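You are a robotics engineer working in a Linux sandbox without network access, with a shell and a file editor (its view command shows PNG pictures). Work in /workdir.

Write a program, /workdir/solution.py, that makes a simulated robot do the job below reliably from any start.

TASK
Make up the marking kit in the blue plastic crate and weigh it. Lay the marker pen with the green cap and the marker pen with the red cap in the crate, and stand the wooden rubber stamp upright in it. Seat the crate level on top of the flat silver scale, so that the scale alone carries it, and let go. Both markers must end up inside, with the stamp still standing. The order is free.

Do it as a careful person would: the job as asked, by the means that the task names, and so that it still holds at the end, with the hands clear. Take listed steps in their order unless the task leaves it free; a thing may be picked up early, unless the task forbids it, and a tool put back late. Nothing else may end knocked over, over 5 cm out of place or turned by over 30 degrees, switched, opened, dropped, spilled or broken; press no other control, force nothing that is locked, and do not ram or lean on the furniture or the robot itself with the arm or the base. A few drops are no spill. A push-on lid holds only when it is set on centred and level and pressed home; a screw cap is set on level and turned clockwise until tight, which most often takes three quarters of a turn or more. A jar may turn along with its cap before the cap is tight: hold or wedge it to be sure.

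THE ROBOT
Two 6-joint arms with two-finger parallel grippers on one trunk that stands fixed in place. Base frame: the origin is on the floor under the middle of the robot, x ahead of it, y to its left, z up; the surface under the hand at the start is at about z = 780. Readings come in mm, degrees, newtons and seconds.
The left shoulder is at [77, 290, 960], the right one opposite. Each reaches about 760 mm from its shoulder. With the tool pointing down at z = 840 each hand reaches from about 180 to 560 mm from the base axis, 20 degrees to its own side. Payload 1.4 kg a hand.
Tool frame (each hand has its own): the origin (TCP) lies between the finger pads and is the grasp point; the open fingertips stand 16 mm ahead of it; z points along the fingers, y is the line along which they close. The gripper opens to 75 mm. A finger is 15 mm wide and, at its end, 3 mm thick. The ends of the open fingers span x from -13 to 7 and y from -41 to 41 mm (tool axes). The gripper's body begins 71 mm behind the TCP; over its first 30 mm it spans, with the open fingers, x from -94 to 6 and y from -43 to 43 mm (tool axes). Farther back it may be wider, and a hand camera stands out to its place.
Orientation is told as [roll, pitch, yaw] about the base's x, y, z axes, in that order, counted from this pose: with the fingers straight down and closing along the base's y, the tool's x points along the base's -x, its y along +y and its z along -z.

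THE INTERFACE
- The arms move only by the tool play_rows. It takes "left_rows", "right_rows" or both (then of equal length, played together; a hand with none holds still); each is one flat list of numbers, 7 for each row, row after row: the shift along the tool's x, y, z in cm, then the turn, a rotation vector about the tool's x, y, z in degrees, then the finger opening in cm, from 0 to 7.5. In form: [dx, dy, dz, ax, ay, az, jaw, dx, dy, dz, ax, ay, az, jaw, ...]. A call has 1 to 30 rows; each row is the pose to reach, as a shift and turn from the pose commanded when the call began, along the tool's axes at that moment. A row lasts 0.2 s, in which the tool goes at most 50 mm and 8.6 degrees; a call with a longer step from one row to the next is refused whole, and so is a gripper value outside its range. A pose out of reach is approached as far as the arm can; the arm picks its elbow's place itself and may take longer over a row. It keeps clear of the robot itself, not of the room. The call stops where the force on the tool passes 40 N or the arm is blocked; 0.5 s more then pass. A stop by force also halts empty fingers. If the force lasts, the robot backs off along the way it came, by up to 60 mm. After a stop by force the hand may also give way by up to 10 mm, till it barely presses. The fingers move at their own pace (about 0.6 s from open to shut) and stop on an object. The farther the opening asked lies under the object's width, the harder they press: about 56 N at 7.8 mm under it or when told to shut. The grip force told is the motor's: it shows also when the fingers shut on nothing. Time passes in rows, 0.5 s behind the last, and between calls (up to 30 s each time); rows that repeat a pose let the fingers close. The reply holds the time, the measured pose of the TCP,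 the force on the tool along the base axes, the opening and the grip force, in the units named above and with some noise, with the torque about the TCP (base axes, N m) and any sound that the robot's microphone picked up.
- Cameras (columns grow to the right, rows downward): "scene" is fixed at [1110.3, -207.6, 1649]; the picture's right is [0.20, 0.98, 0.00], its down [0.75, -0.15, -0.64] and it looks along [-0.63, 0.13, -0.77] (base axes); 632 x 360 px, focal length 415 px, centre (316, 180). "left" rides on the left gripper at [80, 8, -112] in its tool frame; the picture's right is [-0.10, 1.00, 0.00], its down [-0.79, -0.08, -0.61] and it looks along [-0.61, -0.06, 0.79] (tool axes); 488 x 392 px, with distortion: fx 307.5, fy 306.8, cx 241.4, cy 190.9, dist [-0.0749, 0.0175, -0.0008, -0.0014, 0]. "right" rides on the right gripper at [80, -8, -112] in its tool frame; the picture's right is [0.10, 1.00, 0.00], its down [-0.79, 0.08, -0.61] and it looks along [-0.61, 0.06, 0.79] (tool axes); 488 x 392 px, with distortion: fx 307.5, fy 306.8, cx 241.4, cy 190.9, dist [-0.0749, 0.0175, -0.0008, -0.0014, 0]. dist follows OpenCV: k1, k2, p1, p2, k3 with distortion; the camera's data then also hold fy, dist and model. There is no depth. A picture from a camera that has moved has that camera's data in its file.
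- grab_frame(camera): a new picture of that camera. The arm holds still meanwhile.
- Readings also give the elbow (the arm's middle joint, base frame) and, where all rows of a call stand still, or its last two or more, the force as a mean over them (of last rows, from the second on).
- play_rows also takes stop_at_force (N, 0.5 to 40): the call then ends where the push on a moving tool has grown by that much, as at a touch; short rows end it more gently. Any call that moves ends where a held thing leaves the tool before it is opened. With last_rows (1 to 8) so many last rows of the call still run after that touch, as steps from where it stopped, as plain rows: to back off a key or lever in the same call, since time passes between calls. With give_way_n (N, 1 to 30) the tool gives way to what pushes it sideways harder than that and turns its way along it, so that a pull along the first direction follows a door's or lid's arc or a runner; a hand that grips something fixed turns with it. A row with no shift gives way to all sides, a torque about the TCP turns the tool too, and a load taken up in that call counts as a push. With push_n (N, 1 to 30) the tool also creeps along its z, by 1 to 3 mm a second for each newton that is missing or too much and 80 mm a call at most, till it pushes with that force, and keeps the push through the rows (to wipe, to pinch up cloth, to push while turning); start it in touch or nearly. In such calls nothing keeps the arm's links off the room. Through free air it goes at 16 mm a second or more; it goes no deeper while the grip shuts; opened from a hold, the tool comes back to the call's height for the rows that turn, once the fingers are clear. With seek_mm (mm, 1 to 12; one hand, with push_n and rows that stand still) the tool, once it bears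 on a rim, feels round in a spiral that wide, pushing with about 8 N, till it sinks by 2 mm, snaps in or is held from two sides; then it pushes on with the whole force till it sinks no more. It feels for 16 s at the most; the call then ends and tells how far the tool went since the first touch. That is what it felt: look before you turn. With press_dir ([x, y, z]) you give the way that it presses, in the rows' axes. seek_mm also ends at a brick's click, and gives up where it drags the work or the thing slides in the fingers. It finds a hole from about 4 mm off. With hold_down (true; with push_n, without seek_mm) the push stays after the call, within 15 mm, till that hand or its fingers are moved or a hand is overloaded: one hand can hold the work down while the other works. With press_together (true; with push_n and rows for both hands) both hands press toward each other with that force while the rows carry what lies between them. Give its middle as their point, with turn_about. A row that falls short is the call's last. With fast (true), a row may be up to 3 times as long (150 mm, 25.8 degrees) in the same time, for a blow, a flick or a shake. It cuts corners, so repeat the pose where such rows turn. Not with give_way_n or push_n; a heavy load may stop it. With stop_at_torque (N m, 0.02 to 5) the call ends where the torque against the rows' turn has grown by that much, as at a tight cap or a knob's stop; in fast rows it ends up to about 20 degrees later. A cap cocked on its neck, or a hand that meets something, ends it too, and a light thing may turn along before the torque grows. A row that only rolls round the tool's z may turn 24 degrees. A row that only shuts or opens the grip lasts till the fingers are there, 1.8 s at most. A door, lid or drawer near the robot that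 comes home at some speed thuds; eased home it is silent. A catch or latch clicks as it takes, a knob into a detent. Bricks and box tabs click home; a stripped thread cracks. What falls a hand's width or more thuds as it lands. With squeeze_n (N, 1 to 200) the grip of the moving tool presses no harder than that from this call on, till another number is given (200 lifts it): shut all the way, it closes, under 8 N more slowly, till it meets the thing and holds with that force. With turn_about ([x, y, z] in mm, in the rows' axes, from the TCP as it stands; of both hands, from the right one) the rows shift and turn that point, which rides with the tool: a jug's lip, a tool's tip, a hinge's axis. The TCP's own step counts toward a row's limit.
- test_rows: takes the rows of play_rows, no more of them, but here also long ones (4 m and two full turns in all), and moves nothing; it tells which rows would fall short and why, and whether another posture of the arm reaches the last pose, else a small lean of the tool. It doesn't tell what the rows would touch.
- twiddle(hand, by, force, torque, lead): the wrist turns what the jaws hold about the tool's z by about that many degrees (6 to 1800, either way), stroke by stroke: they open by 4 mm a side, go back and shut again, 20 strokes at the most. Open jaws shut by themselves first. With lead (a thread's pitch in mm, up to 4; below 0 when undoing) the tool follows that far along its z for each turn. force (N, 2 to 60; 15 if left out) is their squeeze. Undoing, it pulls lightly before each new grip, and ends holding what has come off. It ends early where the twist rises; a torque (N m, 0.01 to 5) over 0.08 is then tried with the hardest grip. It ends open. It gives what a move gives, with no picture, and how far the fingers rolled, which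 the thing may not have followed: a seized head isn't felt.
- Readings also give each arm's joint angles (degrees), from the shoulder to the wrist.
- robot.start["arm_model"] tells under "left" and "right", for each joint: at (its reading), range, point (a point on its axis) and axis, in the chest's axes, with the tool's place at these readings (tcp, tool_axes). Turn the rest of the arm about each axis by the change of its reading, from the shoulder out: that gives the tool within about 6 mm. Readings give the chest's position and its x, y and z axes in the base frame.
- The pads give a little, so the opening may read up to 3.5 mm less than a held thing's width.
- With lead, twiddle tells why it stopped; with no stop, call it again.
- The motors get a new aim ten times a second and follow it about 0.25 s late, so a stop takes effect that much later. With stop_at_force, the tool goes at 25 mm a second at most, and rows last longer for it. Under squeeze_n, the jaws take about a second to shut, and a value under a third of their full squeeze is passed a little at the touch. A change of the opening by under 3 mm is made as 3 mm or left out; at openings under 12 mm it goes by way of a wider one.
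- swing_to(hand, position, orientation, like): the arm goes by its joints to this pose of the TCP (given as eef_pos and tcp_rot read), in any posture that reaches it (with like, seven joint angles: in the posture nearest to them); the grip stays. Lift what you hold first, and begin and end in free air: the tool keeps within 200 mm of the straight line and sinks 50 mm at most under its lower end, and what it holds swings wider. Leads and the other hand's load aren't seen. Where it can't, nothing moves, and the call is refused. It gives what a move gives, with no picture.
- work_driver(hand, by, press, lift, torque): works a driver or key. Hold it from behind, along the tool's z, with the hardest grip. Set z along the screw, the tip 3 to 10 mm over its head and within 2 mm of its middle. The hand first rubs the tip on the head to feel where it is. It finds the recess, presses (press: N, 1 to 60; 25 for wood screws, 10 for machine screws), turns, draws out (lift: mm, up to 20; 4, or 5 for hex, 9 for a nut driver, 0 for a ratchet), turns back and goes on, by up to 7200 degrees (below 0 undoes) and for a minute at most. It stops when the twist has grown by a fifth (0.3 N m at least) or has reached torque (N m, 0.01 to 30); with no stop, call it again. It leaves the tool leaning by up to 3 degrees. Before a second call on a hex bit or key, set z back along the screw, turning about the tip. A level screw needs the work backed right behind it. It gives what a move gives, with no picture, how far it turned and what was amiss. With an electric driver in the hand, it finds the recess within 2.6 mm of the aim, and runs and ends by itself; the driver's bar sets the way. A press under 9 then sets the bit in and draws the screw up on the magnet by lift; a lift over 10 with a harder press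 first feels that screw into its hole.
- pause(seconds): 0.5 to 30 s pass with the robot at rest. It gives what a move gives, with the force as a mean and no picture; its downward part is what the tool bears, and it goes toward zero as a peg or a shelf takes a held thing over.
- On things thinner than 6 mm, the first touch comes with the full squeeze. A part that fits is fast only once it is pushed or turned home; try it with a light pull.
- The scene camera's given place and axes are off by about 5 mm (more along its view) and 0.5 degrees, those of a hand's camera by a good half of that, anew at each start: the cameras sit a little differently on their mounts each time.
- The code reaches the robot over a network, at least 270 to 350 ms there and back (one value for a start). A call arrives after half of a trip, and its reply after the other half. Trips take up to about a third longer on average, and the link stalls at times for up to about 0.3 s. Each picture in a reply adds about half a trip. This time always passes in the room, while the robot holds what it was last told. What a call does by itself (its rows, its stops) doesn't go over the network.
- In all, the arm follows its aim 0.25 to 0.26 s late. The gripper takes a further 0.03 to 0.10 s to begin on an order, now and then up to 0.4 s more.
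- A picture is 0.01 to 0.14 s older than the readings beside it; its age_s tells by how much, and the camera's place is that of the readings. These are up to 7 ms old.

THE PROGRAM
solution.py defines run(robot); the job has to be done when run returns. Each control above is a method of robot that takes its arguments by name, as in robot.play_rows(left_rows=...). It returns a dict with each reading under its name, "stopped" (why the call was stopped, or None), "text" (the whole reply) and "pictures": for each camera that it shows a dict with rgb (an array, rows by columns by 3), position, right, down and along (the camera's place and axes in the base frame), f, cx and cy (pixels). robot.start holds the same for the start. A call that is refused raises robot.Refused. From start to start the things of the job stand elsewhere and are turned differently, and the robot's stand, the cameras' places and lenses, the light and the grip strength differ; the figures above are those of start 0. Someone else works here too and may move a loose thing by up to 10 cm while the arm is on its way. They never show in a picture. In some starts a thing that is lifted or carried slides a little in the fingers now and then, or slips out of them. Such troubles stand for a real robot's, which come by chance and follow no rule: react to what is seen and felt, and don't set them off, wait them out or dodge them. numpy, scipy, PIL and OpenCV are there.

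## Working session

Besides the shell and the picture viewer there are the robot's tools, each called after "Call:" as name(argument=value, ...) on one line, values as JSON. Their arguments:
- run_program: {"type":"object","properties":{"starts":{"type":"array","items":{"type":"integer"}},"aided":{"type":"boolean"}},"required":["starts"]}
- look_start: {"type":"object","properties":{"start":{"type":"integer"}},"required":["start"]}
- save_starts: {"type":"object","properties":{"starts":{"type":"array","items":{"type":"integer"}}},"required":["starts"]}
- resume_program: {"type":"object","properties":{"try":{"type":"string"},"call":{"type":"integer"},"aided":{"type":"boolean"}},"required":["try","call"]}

Start 0 reads:
clock: 0.0
left_eef_pos: [311.4, 121.9, 999.9]
left_tcp_rot: [-0.4, -0.3, 0.0]
left_ft_force: [-0.3, 0.7, 0.0]
left_torque: [-0.02, -0.04, -0.05]
left_gripper_width: 75.0
left_grip_force: 0.0
left_joint angles: [31.0, 15.9, 0.0, 81.8, 81.9, 89.8, 31.0]
left_elbow: [139.0, 252.0, 1213.9]
right_eef_pos: [326.0, -222.2, 999.2]
right_tcp_rot: [0.4, -0.1, 0.0]
right_ft_force: [-1.2, 0.3, 0.7]
right_torque: [0.02, 0.01, 0.03]
right_gripper_width: 75.0
right_grip_force: 0.2
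right_joint angles: [13.9, 10.4, 0.0, 88.9, 80.6, 89.6, 13.9]
right_elbow: [125.0, -284.0, 1220.0]
chest position: [0.0, -0.1, 960.0]
chest axes: [[1.0, -0.0002, 0.0], [0.0002, 1.0, 0.0], [0.0, 0.0, 1.0]]
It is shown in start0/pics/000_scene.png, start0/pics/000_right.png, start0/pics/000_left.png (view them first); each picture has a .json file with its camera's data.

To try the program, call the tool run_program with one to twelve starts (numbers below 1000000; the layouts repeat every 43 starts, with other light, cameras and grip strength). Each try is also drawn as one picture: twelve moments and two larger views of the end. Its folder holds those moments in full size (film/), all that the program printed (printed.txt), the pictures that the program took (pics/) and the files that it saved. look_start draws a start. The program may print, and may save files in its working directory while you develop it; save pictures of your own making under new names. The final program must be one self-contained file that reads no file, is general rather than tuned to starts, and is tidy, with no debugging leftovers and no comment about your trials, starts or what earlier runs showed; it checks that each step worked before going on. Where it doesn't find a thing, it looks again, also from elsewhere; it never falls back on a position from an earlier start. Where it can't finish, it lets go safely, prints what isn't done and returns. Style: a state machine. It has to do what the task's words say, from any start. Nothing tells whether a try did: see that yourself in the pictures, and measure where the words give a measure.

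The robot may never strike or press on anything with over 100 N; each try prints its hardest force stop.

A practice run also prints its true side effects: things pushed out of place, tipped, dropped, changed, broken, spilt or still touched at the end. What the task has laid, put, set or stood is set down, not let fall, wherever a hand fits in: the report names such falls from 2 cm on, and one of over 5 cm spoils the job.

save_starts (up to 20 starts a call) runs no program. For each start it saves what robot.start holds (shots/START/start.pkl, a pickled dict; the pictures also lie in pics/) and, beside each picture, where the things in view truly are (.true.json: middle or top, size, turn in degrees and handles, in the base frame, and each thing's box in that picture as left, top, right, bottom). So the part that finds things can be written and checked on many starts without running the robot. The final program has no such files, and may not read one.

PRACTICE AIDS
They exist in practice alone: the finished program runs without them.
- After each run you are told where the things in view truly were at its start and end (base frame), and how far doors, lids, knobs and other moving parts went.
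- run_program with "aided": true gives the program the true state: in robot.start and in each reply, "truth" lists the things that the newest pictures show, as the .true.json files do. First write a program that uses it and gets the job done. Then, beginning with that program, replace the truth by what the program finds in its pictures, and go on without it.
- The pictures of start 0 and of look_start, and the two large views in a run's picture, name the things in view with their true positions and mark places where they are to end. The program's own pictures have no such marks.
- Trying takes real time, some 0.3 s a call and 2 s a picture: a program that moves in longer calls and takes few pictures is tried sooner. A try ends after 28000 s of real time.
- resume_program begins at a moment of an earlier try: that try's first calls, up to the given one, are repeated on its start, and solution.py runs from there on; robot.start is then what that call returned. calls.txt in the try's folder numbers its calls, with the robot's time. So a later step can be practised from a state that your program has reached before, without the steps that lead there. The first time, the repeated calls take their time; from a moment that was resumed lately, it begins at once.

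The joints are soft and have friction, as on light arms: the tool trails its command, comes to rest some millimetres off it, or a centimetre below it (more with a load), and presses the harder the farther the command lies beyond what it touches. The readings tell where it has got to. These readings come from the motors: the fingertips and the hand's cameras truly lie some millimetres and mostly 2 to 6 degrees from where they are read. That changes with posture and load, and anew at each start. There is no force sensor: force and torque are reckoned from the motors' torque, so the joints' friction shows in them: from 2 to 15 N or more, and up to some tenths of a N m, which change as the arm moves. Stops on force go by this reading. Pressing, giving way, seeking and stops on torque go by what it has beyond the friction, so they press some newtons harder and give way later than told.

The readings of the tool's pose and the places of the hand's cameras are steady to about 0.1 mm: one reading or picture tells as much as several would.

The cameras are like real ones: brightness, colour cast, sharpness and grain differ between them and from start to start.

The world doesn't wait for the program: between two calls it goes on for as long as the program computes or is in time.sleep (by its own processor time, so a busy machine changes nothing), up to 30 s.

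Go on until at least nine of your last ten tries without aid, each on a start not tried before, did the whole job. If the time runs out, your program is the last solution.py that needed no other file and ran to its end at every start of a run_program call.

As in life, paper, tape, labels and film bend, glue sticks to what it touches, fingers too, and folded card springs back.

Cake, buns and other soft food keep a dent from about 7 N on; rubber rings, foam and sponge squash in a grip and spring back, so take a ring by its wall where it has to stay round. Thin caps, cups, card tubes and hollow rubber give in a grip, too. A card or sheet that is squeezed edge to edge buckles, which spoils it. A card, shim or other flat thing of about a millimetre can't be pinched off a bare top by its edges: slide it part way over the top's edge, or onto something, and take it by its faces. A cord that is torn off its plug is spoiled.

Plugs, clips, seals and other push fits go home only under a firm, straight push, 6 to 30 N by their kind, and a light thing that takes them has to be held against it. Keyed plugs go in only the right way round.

```bash
cd /workdir; ls -laR . | head -50; cat start0/pics/*.json; nproc; free -g; python3 -c "import numpy, scipy, cv2, PIL, sys; print(sys.version, numpy.__version__, scipy.__version__, cv2.__version__, PIL.__version__)"
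```

```text
.:
total 16
drwxr-xr-x  4 agent agent 4096 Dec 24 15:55 .
drwxr-xr-x 22 root  root  4096 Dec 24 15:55 ..
drwxr-xr-x  2 agent agent 4096 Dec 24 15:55 pics
drwxr-xr-x  3 agent agent 4096 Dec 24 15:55 start0

./pics:
total 8
drwxr-xr-x 2 agent agent 4096 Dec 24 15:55 .
drwxr-xr-x 4 agent agent 4096 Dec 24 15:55 ..

./start0:
total 12
drwxr-xr-x 3 agent agent 4096 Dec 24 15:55 .
drwxr-xr-x 4 agent agent 4096 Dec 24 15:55 ..
drwxr-xr-x 2 agent agent 4096 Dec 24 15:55 pics

./start0/pics:
total 868
drwxr-xr-x 2 agent agent   4096 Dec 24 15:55 .
drwxr-xr-x 3 agent agent   4096 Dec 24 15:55 ..
-rw-r--r-- 1 agent agent    276 Jan  1  1970 000_left.json
-rw-r--r-- 1 agent agent 224996 Jan  1  1970 000_left.png
-rw-r--r-- 1 agent agent    276 Jan  1  1970 000_right.json
-rw-r--r-- 1 agent agent 288319 Jan  1  1970 000_right.png
-rw-r--r-- 1 agent agent    195 Jan  1  1970 000_scene.json
-rw-r--r-- 1 agent agent 349503 Jan  1  1970 000_scene.png
{"position": [230.6, 129.9, 1110.3], "right": [0.0972, 0.9952, -0.0052], "down": [0.784, -0.0734, 0.6164], "along": [0.6131, -0.064, -0.7875], "f": 307.5, "cx": 241.4, "cy": 190.9, "fy": 306.8, "dist": [-0.0749, 0.0175, -0.0008, -0.0014, 0], "model": "radial", "age_s": 0.045}{"position": [244.7, -231.0, 1109.8], "right": [-0.0985, 0.9951, 0.0079], "down": [0.786, 0.0729, 0.6139], "along": [0.6104, 0.0667, -0.7893], "f": 307.5, "cx": 241.4, "cy": 190.9, "fy": 306.8, "dist": [-0.0749, 0.0175, -0.0008, -0.0014, 0], "model": "radial", "age_s": 0.025}{"position": [1110.3, -207.6, 1649.0], "right": [0.1981, 0.9802, 0.0], "down": [0.7543, -0.1525, -0.6386], "along": [-0.626, 0.1265, -0.7695], "f": 415.2, "cx": 316.0, "cy": 180.0, "age_s": 0.11}2
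               total        used        free      shared  buff/cache   available
Mem:               3           0           3           0           0           3
Swap:              0           0           0
3.13.15 (main, Aug  5 2026, 12:25:43) [GCC 15.3.0] 2.3.5 1.16.1 4.12.0 12.3.0
```

View /workdir/start0/pics/000_scene.png

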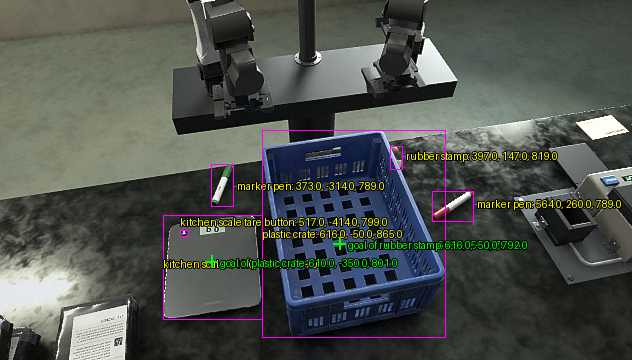

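View /workdir/start0/pics/000_right.png

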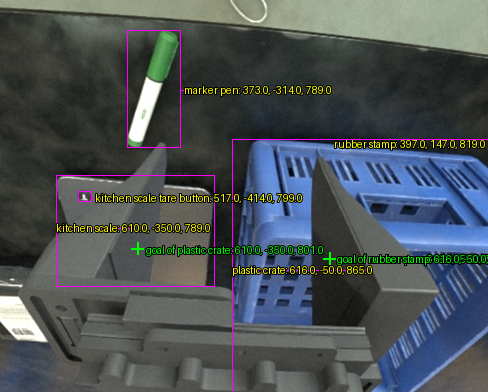

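View /workdir/start0/pics/000_left.png

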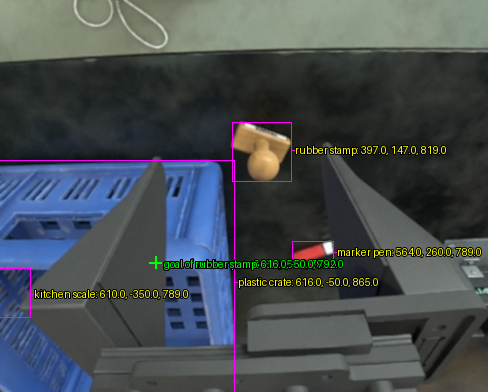

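Call:
save_starts(starts=[0,1,2,3,4,5,6,7,8,9,10,11,12,13,14,15,16,17,18,19])

```text
shots/0: start.pkl, pics/000_scene.true.json, pics/000_right.true.json, pics/000_left.true.json
shots/1: start.pkl, pics/000_scene.true.json, pics/000_right.true.json, pics/000_left.true.json
shots/2: start.pkl, pics/000_scene.true.json, pics/000_right.true.json, pics/000_left.true.json
shots/3: start.pkl, pics/000_scene.true.json, pics/000_right.true.json, pics/000_left.true.json
shots/4: start.pkl, pics/000_scene.true.json, pics/000_right.true.json, pics/000_left.true.json
shots/5: start.pkl, pics/000_scene.true.json, pics/000_right.true.json, pics/000_left.true.json
shots/6: start.pkl, pics/000_scene.true.json, pics/000_right.true.json, pics/000_left.true.json
shots/7: start.pkl, pics/000_scene.true.json, pics/000_right.true.json, pics/000_left.true.json
shots/8: start.pkl, pics/000_scene.true.json, pics/000_right.true.json, pics/000_left.true.json
shots/9: start.pkl, pics/000_scene.true.json, pics/000_right.true.json, pics/000_left.true.json
shots/10: start.pkl, pics/000_scene.true.json, pics/000_right.true.json, pics/000_left.true.json
shots/11: start.pkl, pics/000_scene.true.json, pics/000_right.true.json, pics/000_left.true.json
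shots/12: start.pkl, pics/000_scene.true.json, pics/000_right.true.json, pics/000_left.true.json
shots/13: start.pkl, pics/000_scene.true.json, pics/000_right.true.json, pics/000_left.true.json
shots/14: start.pkl, pics/000_scene.true.json, pics/000_right.true.json, pics/000_left.true.json
shots/15: start.pkl, pics/000_scene.true.json, pics/000_right.true.json, pics/000_left.true.json
shots/16: start.pkl, pics/000_scene.true.json, pics/000_right.true.json, pics/000_left.true.json
shots/17: start.pkl, pics/000_scene.true.json, pics/000_right.true.json, pics/000_left.true.json
shots/18: start.pkl, pics/000_scene.true.json, pics/000_right.true.json, pics/000_left.true.json
shots/19: start.pkl, pics/000_scene.true.json, pics/000_right.true.json, pics/000_left.true.json
```

```bash
cd /workdir; ls -R shots/0; cat shots/0/pics/000_scene.true.json; python3 -c "
import pickle
s=pickle.load(open('shots/0/start.pkl','rb'))
for k,v in s.items():
    if k=='pictures':
        for c,p in v.items(): print(c,{a:(b.shape if a=='rgb' else b) for a,b in p.items()})
    else: print(k,repr(v))
"
```

```text
shots/0:
pics
start.pkl

shots/0/pics:
000_left.json
000_left.png
000_left.true.json
000_right.json
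000_right.png
000_right.true.json
000_scene.json
000_scene.png
000_scene.true.json
{"time_s": 0.0, "things": [{"name": "marker pen", "centre": [373.0, -314.0, 789.0], "size": [135.0, 20.0, 18.0], "yaw": 159.0, "tilt": 0, "foot_top_z": [780.0, 798.0], "box": [211, 164, 233, 206]}, {"name": "route crate", "top": [616.0, -50.0, 792.0], "size": [362.0, 262.0], "yaw": 0.0}, {"name": "marker pen", "centre": [564.0, 260.0, 789.0], "size": [135.0, 20.0, 18.0], "yaw": -67.0, "tilt": 0, "foot_top_z": [780.0, 798.0], "box": [432, 191, 473, 221]}, {"name": "rubber stamp", "centre": [397.0, 147.0, 819.0], "size": [62.0, 32.0, 78.0], "yaw": -112.0, "tilt": 0, "foot_top_z": [780.0, 858.0], "handles": [[397.0, 147.0, 841.0]], "box": [390, 146, 402, 169]}, {"name": "plastic crate", "centre": [616.0, -50.0, 865.0], "size": [400.0, 300.0, 170.0], "yaw": 0.0, "tilt": 0, "foot_top_z": [780.0, 950.0], "handles": [[421.0, -50.0, 935.0], [811.0, -50.0, 935.0]], "box": [262, 130, 445, 337]}, {"name": "kitchen scale", "centre": [610.0, -350.0, 789.0], "size": [210.0, 240.0, 18.0], "yaw": -92.0, "tilt": 0, "foot_top_z": [780.0, 798.0], "box": [163, 215, 262, 319]}, {"name": "kitchen scale tare button", "centre": [517.0, -414.0, 799.0], "handles": [[517.0, -414.0, 801.0]], "moves": "slides", "axis": [0.0, 0.0, -1.0], "now": -0.0, "shut_open": [0.0, 2.0], "box": [180, 230, 188, 236]}]}stopped None
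text 'clock: 0.0\nleft_eef_pos: [311.4, 121.9, 999.9]\nleft_tcp_rot: [-0.4, -0.3, 0.0]\nleft_ft_force: [-0.3, 0.7, 0.0]\nleft_torque: [-0.02, -0.04, -0.05]\nleft_gripper_width: 75.0\nleft_grip_force: 0.0\nleft_joint angles: [31.0, 15.9, 0.0, 81.8, 81.9, 89.8, 31.0]\nleft_elbow: [139.0, 252.0, 1213.9]\nright_eef_pos: [326.0, -222.2, 999.2]\nright_tcp_rot: [0.4, -0.1, 0.0]\nright_ft_force: [-1.2, 0.3, 0.7]\nright_torque: [0.02, 0.01, 0.03]\nright_gripper_width: 75.0\nright_grip_force: 0.2\nright_joint angles: [13.9, 10.4, 0.0, 88.9, 80.6, 89.6, 13.9]\nright_elbow: [125.0, -284.0, 1220.0]\nchest position: [0.0, -0.1, 960.0]\nchest axes: [[1.0, -0.0002, 0.0], [0.0002, 1.0, 0.0], [0.0, 0.0, 1.0]]'
clock 0.0
left_eef_pos [311.4, 121.9, 999.9]
left_tcp_rot [-0.4, -0.3, 0.0]
left_ft_force [-0.3, 0.7, 0.0]
left_torque [-0.02, -0.04, -0.05]
left_gripper_width 75.0
left_grip_force 0.0
left_joint angles [31.0, 15.9, 0.0, 81.8, 81.9, 89.8, 31.0]
left_elbow [139.0, 252.0, 1213.9]
right_eef_pos [326.0, -222.2, 999.2]
right_tcp_rot [0.4, -0.1, 0.0]
right_ft_force [-1.2, 0.3, 0.7]
right_torque [0.02, 0.01, 0.03]
right_gripper_width 75.0
right_grip_force 0.2
right_joint angles [13.9, 10.4, 0.0, 88.9, 80.6, 89.6, 13.9]
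right_elbow [125.0, -284.0, 1220.0]
chest position [0.0, -0.1, 960.0]
chest axes [[1.0, -0.0002, 0.0], [0.0002, 1.0, 0.0], [0.0, 0.0, 1.0]]
scene {'position': array([1110.3, -207.6, 1649. ]), 'right': array([0.1981, 0.9802, 0.    ]), 'down': array([ 0.7543, -0.1525, -0.6386]), 'along': array([-0.626 ,  0.1265, -0.7695]), 'f': 415.2, 'cx': 316.0, 'cy': 180.0, 'age_s': 0.11, 'rgb': (360, 632, 3)}
right {'position': array([ 244.7, -231. , 1109.8]), 'right': array([-0.0985,  0.9951,  0.0079]), 'down': array([0.786 , 0.0729, 0.6139]), 'along': array([ 0.6104,  0.0667, -0.7893]), 'f': 307.5, 'cx': 241.4, 'cy': 190.9, 'fy': 306.8, 'dist': array([-0.0749,  0.0175, -0.0008, -0.0014,  0.    ]), 'model': 'radial', 'age_s': 0.025, 'rgb': (392, 488, 3)}
left {'position': array([ 230.6,  129.9, 1110.3]), 'right': array([ 0.0972,  0.9952, -0.0052]), 'down': array([ 0.784 , -0.0734,  0.6164]), 'along': array([ 0.6131, -0.064 , -0.7875]), 'f': 307.5, 'cx': 241.4, 'cy': 190.9, 'fy': 306.8, 'dist': array([-0.0749,  0.0175, -0.0008, -0.0014,  0.    ]), 'model': 'radial', 'age_s': 0.045, 'rgb': (392, 488, 3)}
arm_model {'left': {'at': [31.0, 15.89, 0.0, 81.79, 81.89, 89.8, 31.01], 'range': [[-148.0, 173.0], [-88.0, 118.0], [0.0, 0.0], [2.0, 175.0], [-88.0, 88.0], [2.0, 178.0], [-118.0, 118.0]], 'point': [[60.0, 300.0, -40.9], [77.1, 289.7, 0.0], [77.1, 289.7, 0.0], [139.1, 252.5, 253.9], [354.1, 123.3, 280.6], [388.4, 102.7, 206.9], [354.7, 122.8, 171.3]], 'axis': [[0.0, 0.0, -1.0], [0.5151, 0.8572, 0.0], [0.0, 0.0, 0.0], [0.5151, 0.8572, 0.0], [0.5151, 0.8572, 0.0], [0.8571, -0.515, 0.0075], [-0.0047, 0.0068, 1.0]], 'slides': [False, False, False, False, False, False, False], 'tcp': [311.3, 121.9, 40.1], 'tool_axes': [[-1.0, -0.0001, -0.0047], [-0.0001, 1.0, -0.0068], [0.0047, -0.0068, -1.0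]]}, 'right': {'at': [13.93, 10.36, 0.0, 88.87, 80.61, 89.62, 13.89], 'range': [[-148.0, 173.0], [-88.0, 118.0], [0.0, 0.0], [2.0, 175.0], [-88.0, 88.0], [2.0, 178.0], [-118.0, 118.0]], 'point': [[60.0, -300.0, -40.9], [79.4, -295.2, 0.0], [79.4, -295.2, 0.0], [125.5, -283.7, 259.7], [369.6, -223.2, 279.6], [408.1, -213.6, 205.7], [369.8, -222.9, 170.3]], 'axis': [[0.0, 0.0, 1.0], [-0.2408, 0.9706, 0.0], [0.0, 0.0, 0.0], [-0.2408, 0.9706, 0.0], [-0.2408, 0.9706, 0.0], [-0.9706, -0.2408, -0.0028], [0.0011, 0.0072, -1.0]], 'slides': [False, False, False, False, False, False, False], 'tcp': [326.0, -222.0, 39.3], 'tool_axes': [[-1.0, -0.0007, -0.0011], [-0.0007, 1.0, 0.0072], [0.0011, 0.0072, -1.0]]}}
```

Call:
save_starts(starts=[20,21,22,23,24,25,26,27,28,29])

```text
shots/20: start.pkl, pics/000_scene.true.json, pics/000_right.true.json, pics/000_left.true.json
shots/21: start.pkl, pics/000_scene.true.json, pics/000_right.true.json, pics/000_left.true.json
shots/22: start.pkl, pics/000_scene.true.json, pics/000_right.true.json, pics/000_left.true.json
shots/23: start.pkl, pics/000_scene.true.json, pics/000_right.true.json, pics/000_left.true.json
shots/24: start.pkl, pics/000_scene.true.json, pics/000_right.true.json, pics/000_left.true.json
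shots/25: start.pkl, pics/000_scene.true.json, pics/000_right.true.json, pics/000_left.true.json
shots/26: start.pkl, pics/000_scene.true.json, pics/000_right.true.json, pics/000_left.true.json
shots/27: start.pkl, pics/000_scene.true.json, pics/000_right.true.json, pics/000_left.true.json
shots/28: start.pkl, pics/000_scene.true.json, pics/000_right.true.json, pics/000_left.true.json
shots/29: start.pkl, pics/000_scene.true.json, pics/000_right.true.json, pics/000_left.true.json
```

```bash
cd /workdir; mkdir -p dev; cat > dev/lay.py <<'E'
import json,pickle,glob,numpy as np
for i in range(30):
    s=pickle.load(open(f'shots/{i}/start.pkl','rb'))
    th={}
    for c in ['scene','left','right']:
        for t in json.load(open(f'shots/{i}/pics/000_{c}.true.json'))['things']:
            th[(t['name'],tuple(t.get('centre',t.get('top'))))]=t
    print(i,'cam',s['pictures']['scene']['position'],s['pictures']['scene']['f'],'L',s['left_eef_pos'],'R',s['right_eef_pos'],s['chest position'])
    for k,t in sorted(th.items()):
        if k[0] in('route crate',):continue
        print('    ',k[0],k[1],t.get('size'),t.get('yaw'),t.get('foot_top_z'))
E
python3 dev/lay.py
python3 -c "
from PIL import Image
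for k in range(3):
    im=Image.new('RGB',(632*3,360*4))
    for j in range(10):
        im.paste(Image.open(f'shots/{k*10+j}/pics/000_scene.png'),((j%3)*632,(j//3)*360))
    im.save(f'dev/m{k}.png')
"
```

```text
0 cam [1110.3 -207.6 1649. ] 415.2 L [311.4, 121.9, 999.9] R [326.0, -222.2, 999.2] [0.0, -0.1, 960.0]
     kitchen scale (610.0, -350.0, 789.0) [210.0, 240.0, 18.0] -92.0 [780.0, 798.0]
     kitchen scale tare button (517.0, -414.0, 799.0) None None None
     marker pen (373.0, -314.0, 789.0) [135.0, 20.0, 18.0] 159.0 [780.0, 798.0]
     marker pen (564.0, 260.0, 789.0) [135.0, 20.0, 18.0] -67.0 [780.0, 798.0]
     plastic crate (616.0, -50.0, 865.0) [400.0, 300.0, 170.0] 0.0 [780.0, 950.0]
     rubber stamp (397.0, 147.0, 819.0) [62.0, 32.0, 78.0] -112.0 [780.0, 858.0]
1 cam [1085.4  172.4 1616.3] 442.1 L [264.2, 73.0, 999.7] R [249.6, -112.6, 1027.6] [-0.1, -0.0, 959.9]
     kitchen scale (560.0, -312.0, 789.0) [210.0, 240.0, 18.0] -179.0 [780.0, 798.0]
     marker pen (407.0, -358.0, 789.0) [135.0, 20.0, 18.0] 91.0 [780.0, 798.0]
     marker pen (603.0, 206.0, 789.0) [135.0, 20.0, 18.0] 12.0 [780.0, 798.0]
     plastic crate (589.0, -1.0, 865.0) [400.0, 300.0, 170.0] -175.0 [780.0, 950.0]
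     rubber stamp (383.0, 258.0, 819.0) [62.0, 32.0, 78.0] 69.0 [780.0, 858.0]
2 cam [1148.2  350.3 1494.2] 428.0 L [295.8, 262.1, 998.8] R [271.4, -23.7, 1000.0] [-0.0, -0.3, 960.1]
     kitchen scale (591.0, -108.0, 789.0) [210.0, 240.0, 18.0] -82.0 [780.0, 798.0]
     kitchen scale tare button (511.0, -188.0, 799.0) None None None
     marker pen (405.0, -177.0, 789.0) [135.0, 20.0, 18.0] -104.0 [780.0, 798.0]
     marker pen (600.0, 420.0, 789.0) [135.0, 20.0, 18.0] 0.0 [780.0, 798.0]
     plastic crate (560.0, 190.0, 865.0) [400.0, 300.0, 170.0] 0.0 [780.0, 950.0]
     rubber stamp (486.0, 388.0, 819.0) [62.0, 32.0, 78.0] 3.0 [780.0, 858.0]
3 cam [1030.5 -188.7 1755.1] 342.7 L [299.5, 149.2, 999.4] R [267.6, -459.8, 1000.9] [-0.1, -0.1, 959.8]
     kitchen scale (671.0, -290.0, 789.0) [210.0, 240.0, 18.0] 89.0 [780.0, 798.0]
     marker pen (423.0, -257.0, 789.0) [135.0, 20.0, 18.0] -44.0 [780.0, 798.0]
     marker pen (772.0, 311.0, 789.0) [135.0, 20.0, 18.0] -79.0 [780.0, 798.0]
     plastic crate (576.0, 2.0, 865.0) [400.0, 300.0, 170.0] 0.0 [780.0, 950.0]
     rubber stamp (426.0, 348.0, 819.0) [62.0, 32.0, 78.0] 111.0 [780.0, 858.0]
4 cam [1787.1 -103.5 1976.2] 494.5 L [304.7, 138.0, 999.4] R [257.9, -87.9, 999.3] [-0.1, 0.1, 960.1]
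     kitchen scale (608.0, -270.0, 789.0) [210.0, 240.0, 18.0] 90.0 [780.0, 798.0]
     marker pen (351.0, -249.0, 789.0) [135.0, 20.0, 18.0] -99.0 [780.0, 798.0]
     marker pen (635.0, 300.0, 789.0) [135.0, 20.0, 18.0] -25.0 [780.0, 798.0]
     plastic crate (608.0, 0.0, 865.0) [400.0, 300.0, 170.0] 0.0 [780.0, 950.0]
     rubber stamp (417.0, 218.0, 819.0) [62.0, 32.0, 78.0] -175.0 [780.0, 858.0]
5 cam [ 350.9  389.2 1705.8] 334.3 L [267.5, 57.5, 1000.1] R [245.0, -482.6, 997.6] [-0.2, -0.2, 960.0]
     kitchen scale (639.0, -380.0, 789.0) [210.0, 240.0, 18.0] 88.0 [780.0, 798.0]
     marker pen (473.0, -465.0, 789.0) [135.0, 20.0, 18.0] 89.0 [780.0, 798.0]
     marker pen (698.0, 199.0, 789.0) [135.0, 20.0, 18.0] -14.0 [780.0, 798.0]
     plastic crate (693.0, -20.0, 865.0) [400.0, 300.0, 170.0] -2.0 [780.0, 950.0]
     rubber stamp (543.0, 239.0, 819.0) [62.0, 32.0, 78.0] -138.0 [780.0, 858.0]
6 cam [1742.9 -257.3 2022.9] 494.5 L [293.1, 158.8, 999.9] R [265.4, -58.4, 999.7] [0.0, 0.0, 959.8]
     kitchen scale (579.0, -199.0, 789.0) [210.0, 240.0, 18.0] 75.0 [780.0, 798.0]
     marker pen (375.0, -203.0, 789.0) [135.0, 20.0, 18.0] 109.0 [780.0, 798.0]
     marker pen (600.0, 325.0, 789.0) [135.0, 20.0, 18.0] 0.0 [780.0, 798.0]
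     plastic crate (566.0, 106.0, 865.0) [400.0, 300.0, 170.0] 0.0 [780.0, 950.0]
     rubber stamp (513.0, 422.0, 819.0) [62.0, 32.0, 78.0] 103.0 [780.0, 858.0]
7 cam [1498.4 -365.  1782.7] 494.5 L [269.6, 48.4, 1001.3] R [324.3, -224.6, 999.6] [0.1, -0.1, 959.8]
     kitchen scale (648.0, -393.0, 789.0) [210.0, 240.0, 18.0] -76.0 [780.0, 798.0]
     kitchen scale tare button (576.0, -481.0, 799.0) None None None
     marker pen (421.0, -329.0, 789.0) [135.0, 20.0, 18.0] -146.0 [780.0, 798.0]
     marker pen (743.0, 193.0, 789.0) [135.0, 20.0, 18.0] -105.0 [780.0, 798.0]
     plastic crate (628.0, -76.0, 865.0) [400.0, 300.0, 170.0] -177.0 [780.0, 950.0]
     rubber stamp (436.0, 157.0, 819.0) [62.0, 32.0, 78.0] -57.0 [780.0, 858.0]
8 cam [1190.8  229.4 1405.1] 494.5 L [285.7, 171.0, 999.3] R [291.1, -421.2, 1019.4] [0.0, -0.2, 959.9]
     kitchen scale (562.0, -213.0, 789.0) [210.0, 240.0, 18.0] 91.0 [780.0, 798.0]
     marker pen (384.0, -144.0, 789.0) [135.0, 20.0, 18.0] -115.0 [780.0, 798.0]
     marker pen (562.0, 291.0, 789.0) [135.0, 20.0, 18.0] -179.0 [780.0, 798.0]
     plastic crate (510.0, 103.0, 865.0) [400.0, 300.0, 170.0] 0.0 [780.0, 950.0]
     rubber stamp (333.0, 426.0, 819.0) [62.0, 32.0, 78.0] 171.0 [780.0, 858.0]
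     wrapped parcel (665.0, -427.0, 812.0) [140.0, 196.0, 64.0] -89.0 [780.0, 844.0]
9 cam [1052.3  -84.8 1738.1] 395.9 L [294.2, 158.7, 999.4] R [266.3, -56.4, 1021.3] [-0.0, -0.0, 959.9]
     kitchen scale (665.0, -215.0, 789.0) [210.0, 240.0, 18.0] 84.0 [780.0, 798.0]
     marker pen (380.0, -239.0, 789.0) [135.0, 20.0, 18.0] -68.0 [780.0, 798.0]
     marker pen (600.0, 332.0, 789.0) [135.0, 20.0, 18.0] 0.0 [780.0, 798.0]
     plastic crate (560.0, 102.0, 865.0) [400.0, 300.0, 170.0] 0.0 [780.0, 950.0]
     rubber stamp (561.0, 410.0, 819.0) [62.0, 32.0, 78.0] -91.0 [780.0, 858.0]
10 cam [1294.7  193.6 1631.1] 458.8 L [301.9, 143.7, 999.8] R [259.9, -463.3, 1029.9] [0.0, -0.1, 959.9]
     kitchen scale (768.0, -288.0, 789.0) [210.0, 240.0, 18.0] 90.0 [780.0, 798.0]
     marker pen (503.0, -394.0, 789.0) [135.0, 20.0, 18.0] 111.0 [780.0, 798.0]
     marker pen (691.0, 248.0, 789.0) [135.0, 20.0, 18.0] 24.0 [780.0, 798.0]
     plastic crate (726.0, 15.0, 865.0) [400.0, 300.0, 170.0] -170.0 [780.0, 950.0]
     rubber stamp (694.0, 349.0, 819.0) [62.0, 32.0, 78.0] -27.0 [780.0, 858.0]
11 cam [1475.7 -377.  1593.9] 494.5 L [264.8, 68.5, 999.6] R [282.6, -177.3, 998.9] [0.1, -0.0, 959.9]
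     kitchen scale (501.0, -342.0, 789.0) [210.0, 240.0, 18.0] 13.0 [780.0, 798.0]
     kitchen scale tare button (588.0, -414.0, 799.0) None None None
     marker pen (340.0, -309.0, 789.0) [135.0, 20.0, 18.0] -90.0 [780.0, 798.0]
     marker pen (574.0, 185.0, 789.0) [135.0, 20.0, 18.0] 7.0 [780.0, 798.0]
     plastic crate (510.0, -39.0, 865.0) [400.0, 300.0, 170.0] 0.0 [780.0, 950.0]
     rubber stamp (510.0, 270.0, 819.0) [62.0, 32.0, 78.0] -179.0 [780.0, 858.0]
12 cam [ 983.9  579.6 1561.4] 382.5 L [291.3, 161.3, 999.4] R [259.4, -89.7, 1023.8] [-0.1, 0.0, 960.0]
     kitchen scale (666.0, -293.0, 789.0) [210.0, 240.0, 18.0] 82.0 [780.0, 798.0]
     marker pen (405.0, -338.0, 789.0) [135.0, 20.0, 18.0] -173.0 [780.0, 798.0]
     marker pen (717.0, 279.0, 789.0) [135.0, 20.0, 18.0] -11.0 [780.0, 798.0]
     plastic crate (697.0, 50.0, 865.0) [400.0, 300.0, 170.0] 1.0 [780.0, 950.0]
     rubber stamp (461.0, 352.0, 819.0) [62.0, 32.0, 78.0] 126.0 [780.0, 858.0]
13 cam [1102.1  -63.6 1577.4] 483.3 L [289.0, 163.8, 999.7] R [258.1, -87.2, 1000.1] [-0.1, 0.3, 959.9]
     kitchen scale (549.0, -229.0, 789.0) [210.0, 240.0, 18.0] -93.0 [780.0, 798.0]
     kitchen scale tare button (455.0, -292.0, 799.0) None None None
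     marker pen (397.0, -267.0, 789.0) [135.0, 20.0, 18.0] -90.0 [780.0, 798.0]
     marker pen (650.0, 301.0, 789.0) [135.0, 20.0, 18.0] -99.0 [780.0, 798.0]
     plastic crate (560.0, 60.0, 865.0) [400.0, 300.0, 170.0] 0.0 [780.0, 950.0]
     rubber stamp (489.0, 324.0, 819.0) [62.0, 32.0, 78.0] -131.0 [780.0, 858.0]
14 cam [1295.7  -56.  1438.1] 487.0 L [312.0, 117.0, 999.8] R [251.0, -476.6, 997.9] [0.0, 0.1, 960.1]
     kitchen scale (608.0, -320.0, 789.0) [210.0, 240.0, 18.0] 90.0 [780.0, 798.0]
     marker pen (385.0, -304.0, 789.0) [135.0, 20.0, 18.0] -7.0 [780.0, 798.0]
     marker pen (568.0, 190.0, 789.0) [135.0, 20.0, 18.0] -111.0 [780.0, 798.0]
     plastic crate (608.0, -50.0, 865.0) [400.0, 300.0, 170.0] 0.0 [780.0, 950.0]
     rubber stamp (424.0, 305.0, 819.0) [62.0, 32.0, 78.0] -172.0 [780.0, 858.0]
15 cam [1091.1 -262.3 1561.8] 395.5 L [262.6, 70.1, 1000.0] R [292.6, -154.4, 1000.0] [0.0, -0.0, 960.0]
     kitchen scale (595.0, -285.0, 789.0) [210.0, 240.0, 18.0] 85.0 [780.0, 798.0]
     marker pen (347.0, -370.0, 789.0) [135.0, 20.0, 18.0] -73.0 [780.0, 798.0]
     marker pen (686.0, 210.0, 789.0) [135.0, 20.0, 18.0] 153.0 [780.0, 798.0]
     plastic crate (510.0, -4.0, 865.0) [400.0, 300.0, 170.0] 0.0 [780.0, 950.0]
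     rubber stamp (435.0, 243.0, 819.0) [62.0, 32.0, 78.0] -58.0 [780.0, 858.0]
16 cam [1195.4  147.8 1600.1] 420.6 L [304.0, 141.9, 999.4] R [253.0, -477.2, 1026.2] [-0.0, -0.1, 960.0]
     kitchen scale (731.0, -328.0, 789.0) [210.0, 240.0, 18.0] -92.0 [780.0, 798.0]
     marker pen (466.0, -335.0, 789.0) [135.0, 20.0, 18.0] -20.0 [780.0, 798.0]
     marker pen (731.0, 186.0, 789.0) [135.0, 20.0, 18.0] -18.0 [780.0, 798.0]
     plastic crate (599.0, -28.0, 865.0) [400.0, 300.0, 170.0] 0.0 [780.0, 950.0]
     rubber stamp (651.0, 279.0, 819.0) [62.0, 32.0, 78.0] 9.0 [780.0, 858.0]
17 cam [1320.2  508.  1608.4] 494.5 L [284.7, 171.2, 999.1] R [305.8, -302.1, 998.7] [0.0, 0.2, 960.1]
     kitchen scale (515.0, -217.0, 789.0) [210.0, 240.0, 18.0] -176.0 [780.0, 798.0]
     kitchen scale tare button (441.0, -132.0, 799.0) None None None
     marker pen (325.0, -293.0, 789.0) [135.0, 20.0, 18.0] 142.0 [780.0, 798.0]
     marker pen (500.0, 320.0, 789.0) [135.0, 20.0, 18.0] 0.0 [780.0, 798.0]
     plastic crate (460.0, 90.0, 865.0) [400.0, 300.0, 170.0] 0.0 [780.0, 950.0]
     rubber stamp (369.0, 307.0, 819.0) [62.0, 32.0, 78.0] -52.0 [780.0, 858.0]
     wrapped parcel (615.0, -440.0, 812.0) [140.0, 196.0, 64.0] -89.0 [780.0, 844.0]
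18 cam [1353.6 -300.4 1715.4] 494.5 L [254.6, 95.8, 1030.9] R [343.7, -257.8, 999.6] [-0.1, 0.1, 960.1]
     kitchen scale (497.0, -320.0, 789.0) [210.0, 240.0, 18.0] 90.0 [780.0, 798.0]
     kitchen scale tare button (587.0, -252.0, 799.0) None None None
     marker pen (279.0, -410.0, 789.0) [135.0, 20.0, 18.0] 68.0 [780.0, 798.0]
     marker pen (594.0, 221.0, 789.0) [135.0, 20.0, 18.0] 134.0 [780.0, 798.0]
     plastic crate (497.0, -50.0, 865.0) [400.0, 300.0, 170.0] 0.0 [780.0, 950.0]
     rubber stamp (300.0, 197.0, 819.0) [62.0, 32.0, 78.0] -91.0 [780.0, 858.0]
19 cam [1083.9  192.6 1579. ] 409.7 L [303.0, 143.0, 999.7] R [267.8, -55.7, 999.3] [0.2, 0.0, 959.9]
     kitchen scale (556.0, -245.0, 789.0) [210.0, 240.0, 18.0] -86.0 [780.0, 798.0]
     kitchen scale tare button (470.0, -319.0, 799.0) None None None
     marker pen (379.0, -278.0, 789.0) [135.0, 20.0, 18.0] 110.0 [780.0, 798.0]
     marker pen (623.0, 287.0, 789.0) [135.0, 20.0, 18.0] -13.0 [780.0, 798.0]
     plastic crate (577.0, 97.0, 865.0) [400.0, 300.0, 170.0] -1.0 [780.0, 950.0]
     rubber stamp (438.0, 328.0, 819.0) [62.0, 32.0, 78.0] 26.0 [780.0, 858.0]
20 cam [1660.4  269.1 2081.5] 494.5 L [287.7, 167.9, 999.6] R [270.0, -36.6, 999.4] [0.2, 0.0, 959.9]
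     kitchen scale (560.0, -177.0, 789.0) [210.0, 240.0, 18.0] 90.0 [780.0, 798.0]
     kitchen scale tare button (650.0, -109.0, 799.0) None None None
     marker pen (409.0, -160.0, 789.0) [135.0, 20.0, 18.0] 85.0 [780.0, 798.0]
     marker pen (600.0, 323.0, 789.0) [135.0, 20.0, 18.0] 0.0 [780.0, 798.0]
     plastic crate (583.0, 110.0, 865.0) [400.0, 300.0, 170.0] 177.0 [780.0, 950.0]
     rubber stamp (431.0, 402.0, 819.0) [62.0, 32.0, 78.0] -149.0 [780.0, 858.0]
21 cam [1175.9  597.3 1895.7] 494.5 L [240.5, 131.5, 1033.7] R [269.2, -39.3, 999.8] [0.0, -0.0, 960.2]
     kitchen scale (604.0, -215.0, 789.0) [210.0, 240.0, 18.0] 98.0 [780.0, 798.0]
     marker pen (332.0, -247.0, 789.0) [135.0, 20.0, 18.0] 105.0 [780.0, 798.0]
     marker pen (550.0, 334.0, 789.0) [135.0, 20.0, 18.0] 0.0 [780.0, 798.0]
     plastic crate (521.0, 137.0, 865.0) [400.0, 300.0, 170.0] -179.0 [780.0, 950.0]
     rubber stamp (482.0, 406.0, 819.0) [62.0, 32.0, 78.0] -12.0 [780.0, 858.0]
22 cam [1141.5 -146.3 1986.4] 494.5 L [257.3, 90.9, 999.5] R [292.2, -159.1, 1022.7] [0.2, -0.2, 960.1]
     kitchen scale (563.0, -283.0, 789.0) [210.0, 240.0, 18.0] -176.0 [780.0, 798.0]
     kitchen scale tare button (489.0, -198.0, 799.0) None None None
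     marker pen (366.0, -344.0, 789.0) [135.0, 20.0, 18.0] 103.0 [780.0, 798.0]
     marker pen (550.0, 263.0, 789.0) [135.0, 20.0, 18.0] 0.0 [780.0, 798.0]
     plastic crate (477.0, 33.0, 865.0) [400.0, 300.0, 170.0] -1.0 [780.0, 950.0]
     rubber stamp (436.0, 243.0, 819.0) [62.0, 32.0, 78.0] 176.0 [780.0, 858.0]
23 cam [ 890.2  358.  1606.7] 394.7 L [290.2, 163.9, 998.9] R [313.2, -118.6, 999.8] [-0.1, 0.0, 959.9]
     kitchen scale (560.0, -227.0, 789.0) [210.0, 240.0, 18.0] 90.0 [780.0, 798.0]
     kitchen scale tare button (650.0, -159.0, 799.0) None None None
     marker pen (377.0, -247.0, 789.0) [135.0, 20.0, 18.0] -69.0 [780.0, 798.0]
     marker pen (600.0, 243.0, 789.0) [135.0, 20.0, 18.0] -7.0 [780.0, 798.0]
     plastic crate (560.0, 43.0, 865.0) [400.0, 300.0, 170.0] 0.0 [780.0, 950.0]
     rubber stamp (444.0, 253.0, 819.0) [62.0, 32.0, 78.0] -118.0 [780.0, 858.0]
24 cam [ 919.8  437.5 1573.9] 386.7 L [289.3, 169.5, 1021.3] R [261.9, -80.3, 1000.4] [-0.1, -0.1, 960.0]
     kitchen scale (505.0, -285.0, 789.0) [210.0, 240.0, 18.0] -87.0 [780.0, 798.0]
     kitchen scale tare button (418.0, -357.0, 799.0) None None None
     marker pen (282.0, -292.0, 789.0) [135.0, 20.0, 18.0] -88.0 [780.0, 798.0]
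     marker pen (571.0, 301.0, 789.0) [135.0, 20.0, 18.0] -95.0 [780.0, 798.0]
     plastic crate (467.0, 38.0, 865.0) [400.0, 300.0, 170.0] 177.0 [780.0, 950.0]
     rubber stamp (285.0, 317.0, 819.0) [62.0, 32.0, 78.0] -157.0 [780.0, 858.0]
25 cam [1486.6  -31.2 1638.4] 494.5 L [264.1, 63.5, 1000.0] R [291.4, -155.9, 999.0] [0.0, -0.0, 960.0]
     kitchen scale (528.0, -354.0, 789.0) [210.0, 240.0, 18.0] -89.0 [780.0, 798.0]
     kitchen scale tare button (439.0, -424.0, 799.0) None None None
     marker pen (365.0, -317.0, 789.0) [135.0, 20.0, 18.0] 87.0 [780.0, 798.0]
     marker pen (625.0, 184.0, 789.0) [135.0, 20.0, 18.0] -10.0 [780.0, 798.0]
     plastic crate (483.0, -17.0, 865.0) [400.0, 300.0, 170.0] 178.0 [780.0, 950.0]
     rubber stamp (416.0, 272.0, 819.0) [62.0, 32.0, 78.0] 2.0 [780.0, 858.0]
26 cam [1332.2  242.9 1894.6] 494.5 L [289.5, 168.1, 999.4] R [269.7, -452.1, 996.3] [-0.1, -0.0, 960.2]
     kitchen scale (593.0, -290.0, 789.0) [210.0, 240.0, 18.0] 74.0 [780.0, 798.0]
     marker pen (386.0, -251.0, 789.0) [135.0, 20.0, 18.0] -96.0 [780.0, 798.0]
     marker pen (600.0, 245.0, 789.0) [135.0, 20.0, 18.0] 0.0 [780.0, 798.0]
     plastic crate (575.0, 41.0, 865.0) [400.0, 300.0, 170.0] -172.0 [780.0, 950.0]
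     rubber stamp (415.0, 352.0, 819.0) [62.0, 32.0, 78.0] -153.0 [780.0, 858.0]
27 cam [1175.9 -123.3 1611.1] 468.2 L [259.3, 82.9, 999.6] R [324.0, -221.9, 999.1] [0.1, 0.1, 960.1]
     kitchen scale (639.0, -377.0, 789.0) [210.0, 240.0, 18.0] -104.0 [780.0, 798.0]
     kitchen scale tare button (535.0, -421.0, 799.0) None None None
     marker pen (388.0, -412.0, 789.0) [135.0, 20.0, 18.0] -106.0 [780.0, 798.0]
     marker pen (661.0, 180.0, 789.0) [135.0, 20.0, 18.0] -138.0 [780.0, 798.0]
     plastic crate (591.0, -59.0, 865.0) [400.0, 300.0, 170.0] 1.0 [780.0, 950.0]
     rubber stamp (457.0, 159.0, 819.0) [62.0, 32.0, 78.0] 46.0 [780.0, 858.0]
28 cam [1170.4   -2.6 1607.5] 421.1 L [289.4, 160.8, 999.4] R [278.5, -442.9, 997.6] [0.0, -0.0, 959.9]
     kitchen scale (610.0, -250.0, 789.0) [210.0, 240.0, 18.0] 179.0 [780.0, 798.0]
     kitchen scale tare button (543.0, -159.0, 799.0) None None None
     marker pen (376.0, -243.0, 789.0) [135.0, 20.0, 18.0] -159.0 [780.0, 798.0]
     marker pen (731.0, 357.0, 789.0) [135.0, 20.0, 18.0] -132.0 [780.0, 798.0]
     plastic crate (617.0, 71.0, 865.0) [400.0, 300.0, 170.0] 7.0 [780.0, 950.0]
     rubber stamp (475.0, 350.0, 819.0) [62.0, 32.0, 78.0] 122.0 [780.0, 858.0]
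29 cam [1316.6  840.7 1557.3] 486.7 L [282.7, 275.9, 1032.7] R [269.4, -37.5, 1000.6] [-0.0, 0.1, 960.0]
     kitchen scale (510.0, -125.0, 789.0) [210.0, 240.0, 18.0] 90.0 [780.0, 798.0]
     kitchen scale tare button (600.0, -57.0, 799.0) None None None
     marker pen (333.0, -212.0, 789.0) [135.0, 20.0, 18.0] 102.0 [780.0, 798.0]
     marker pen (550.0, 375.0, 789.0) [135.0, 20.0, 18.0] 0.0 [780.0, 798.0]
     plastic crate (952.0, 298.0, 866.0) [400.0, 300.0, 170.0] 132.0 [780.0, 953.0]
     rubber stamp (401.0, 460.0, 819.0) [62.0, 32.0, 78.0] 12.0 [780.0, 858.0]
```

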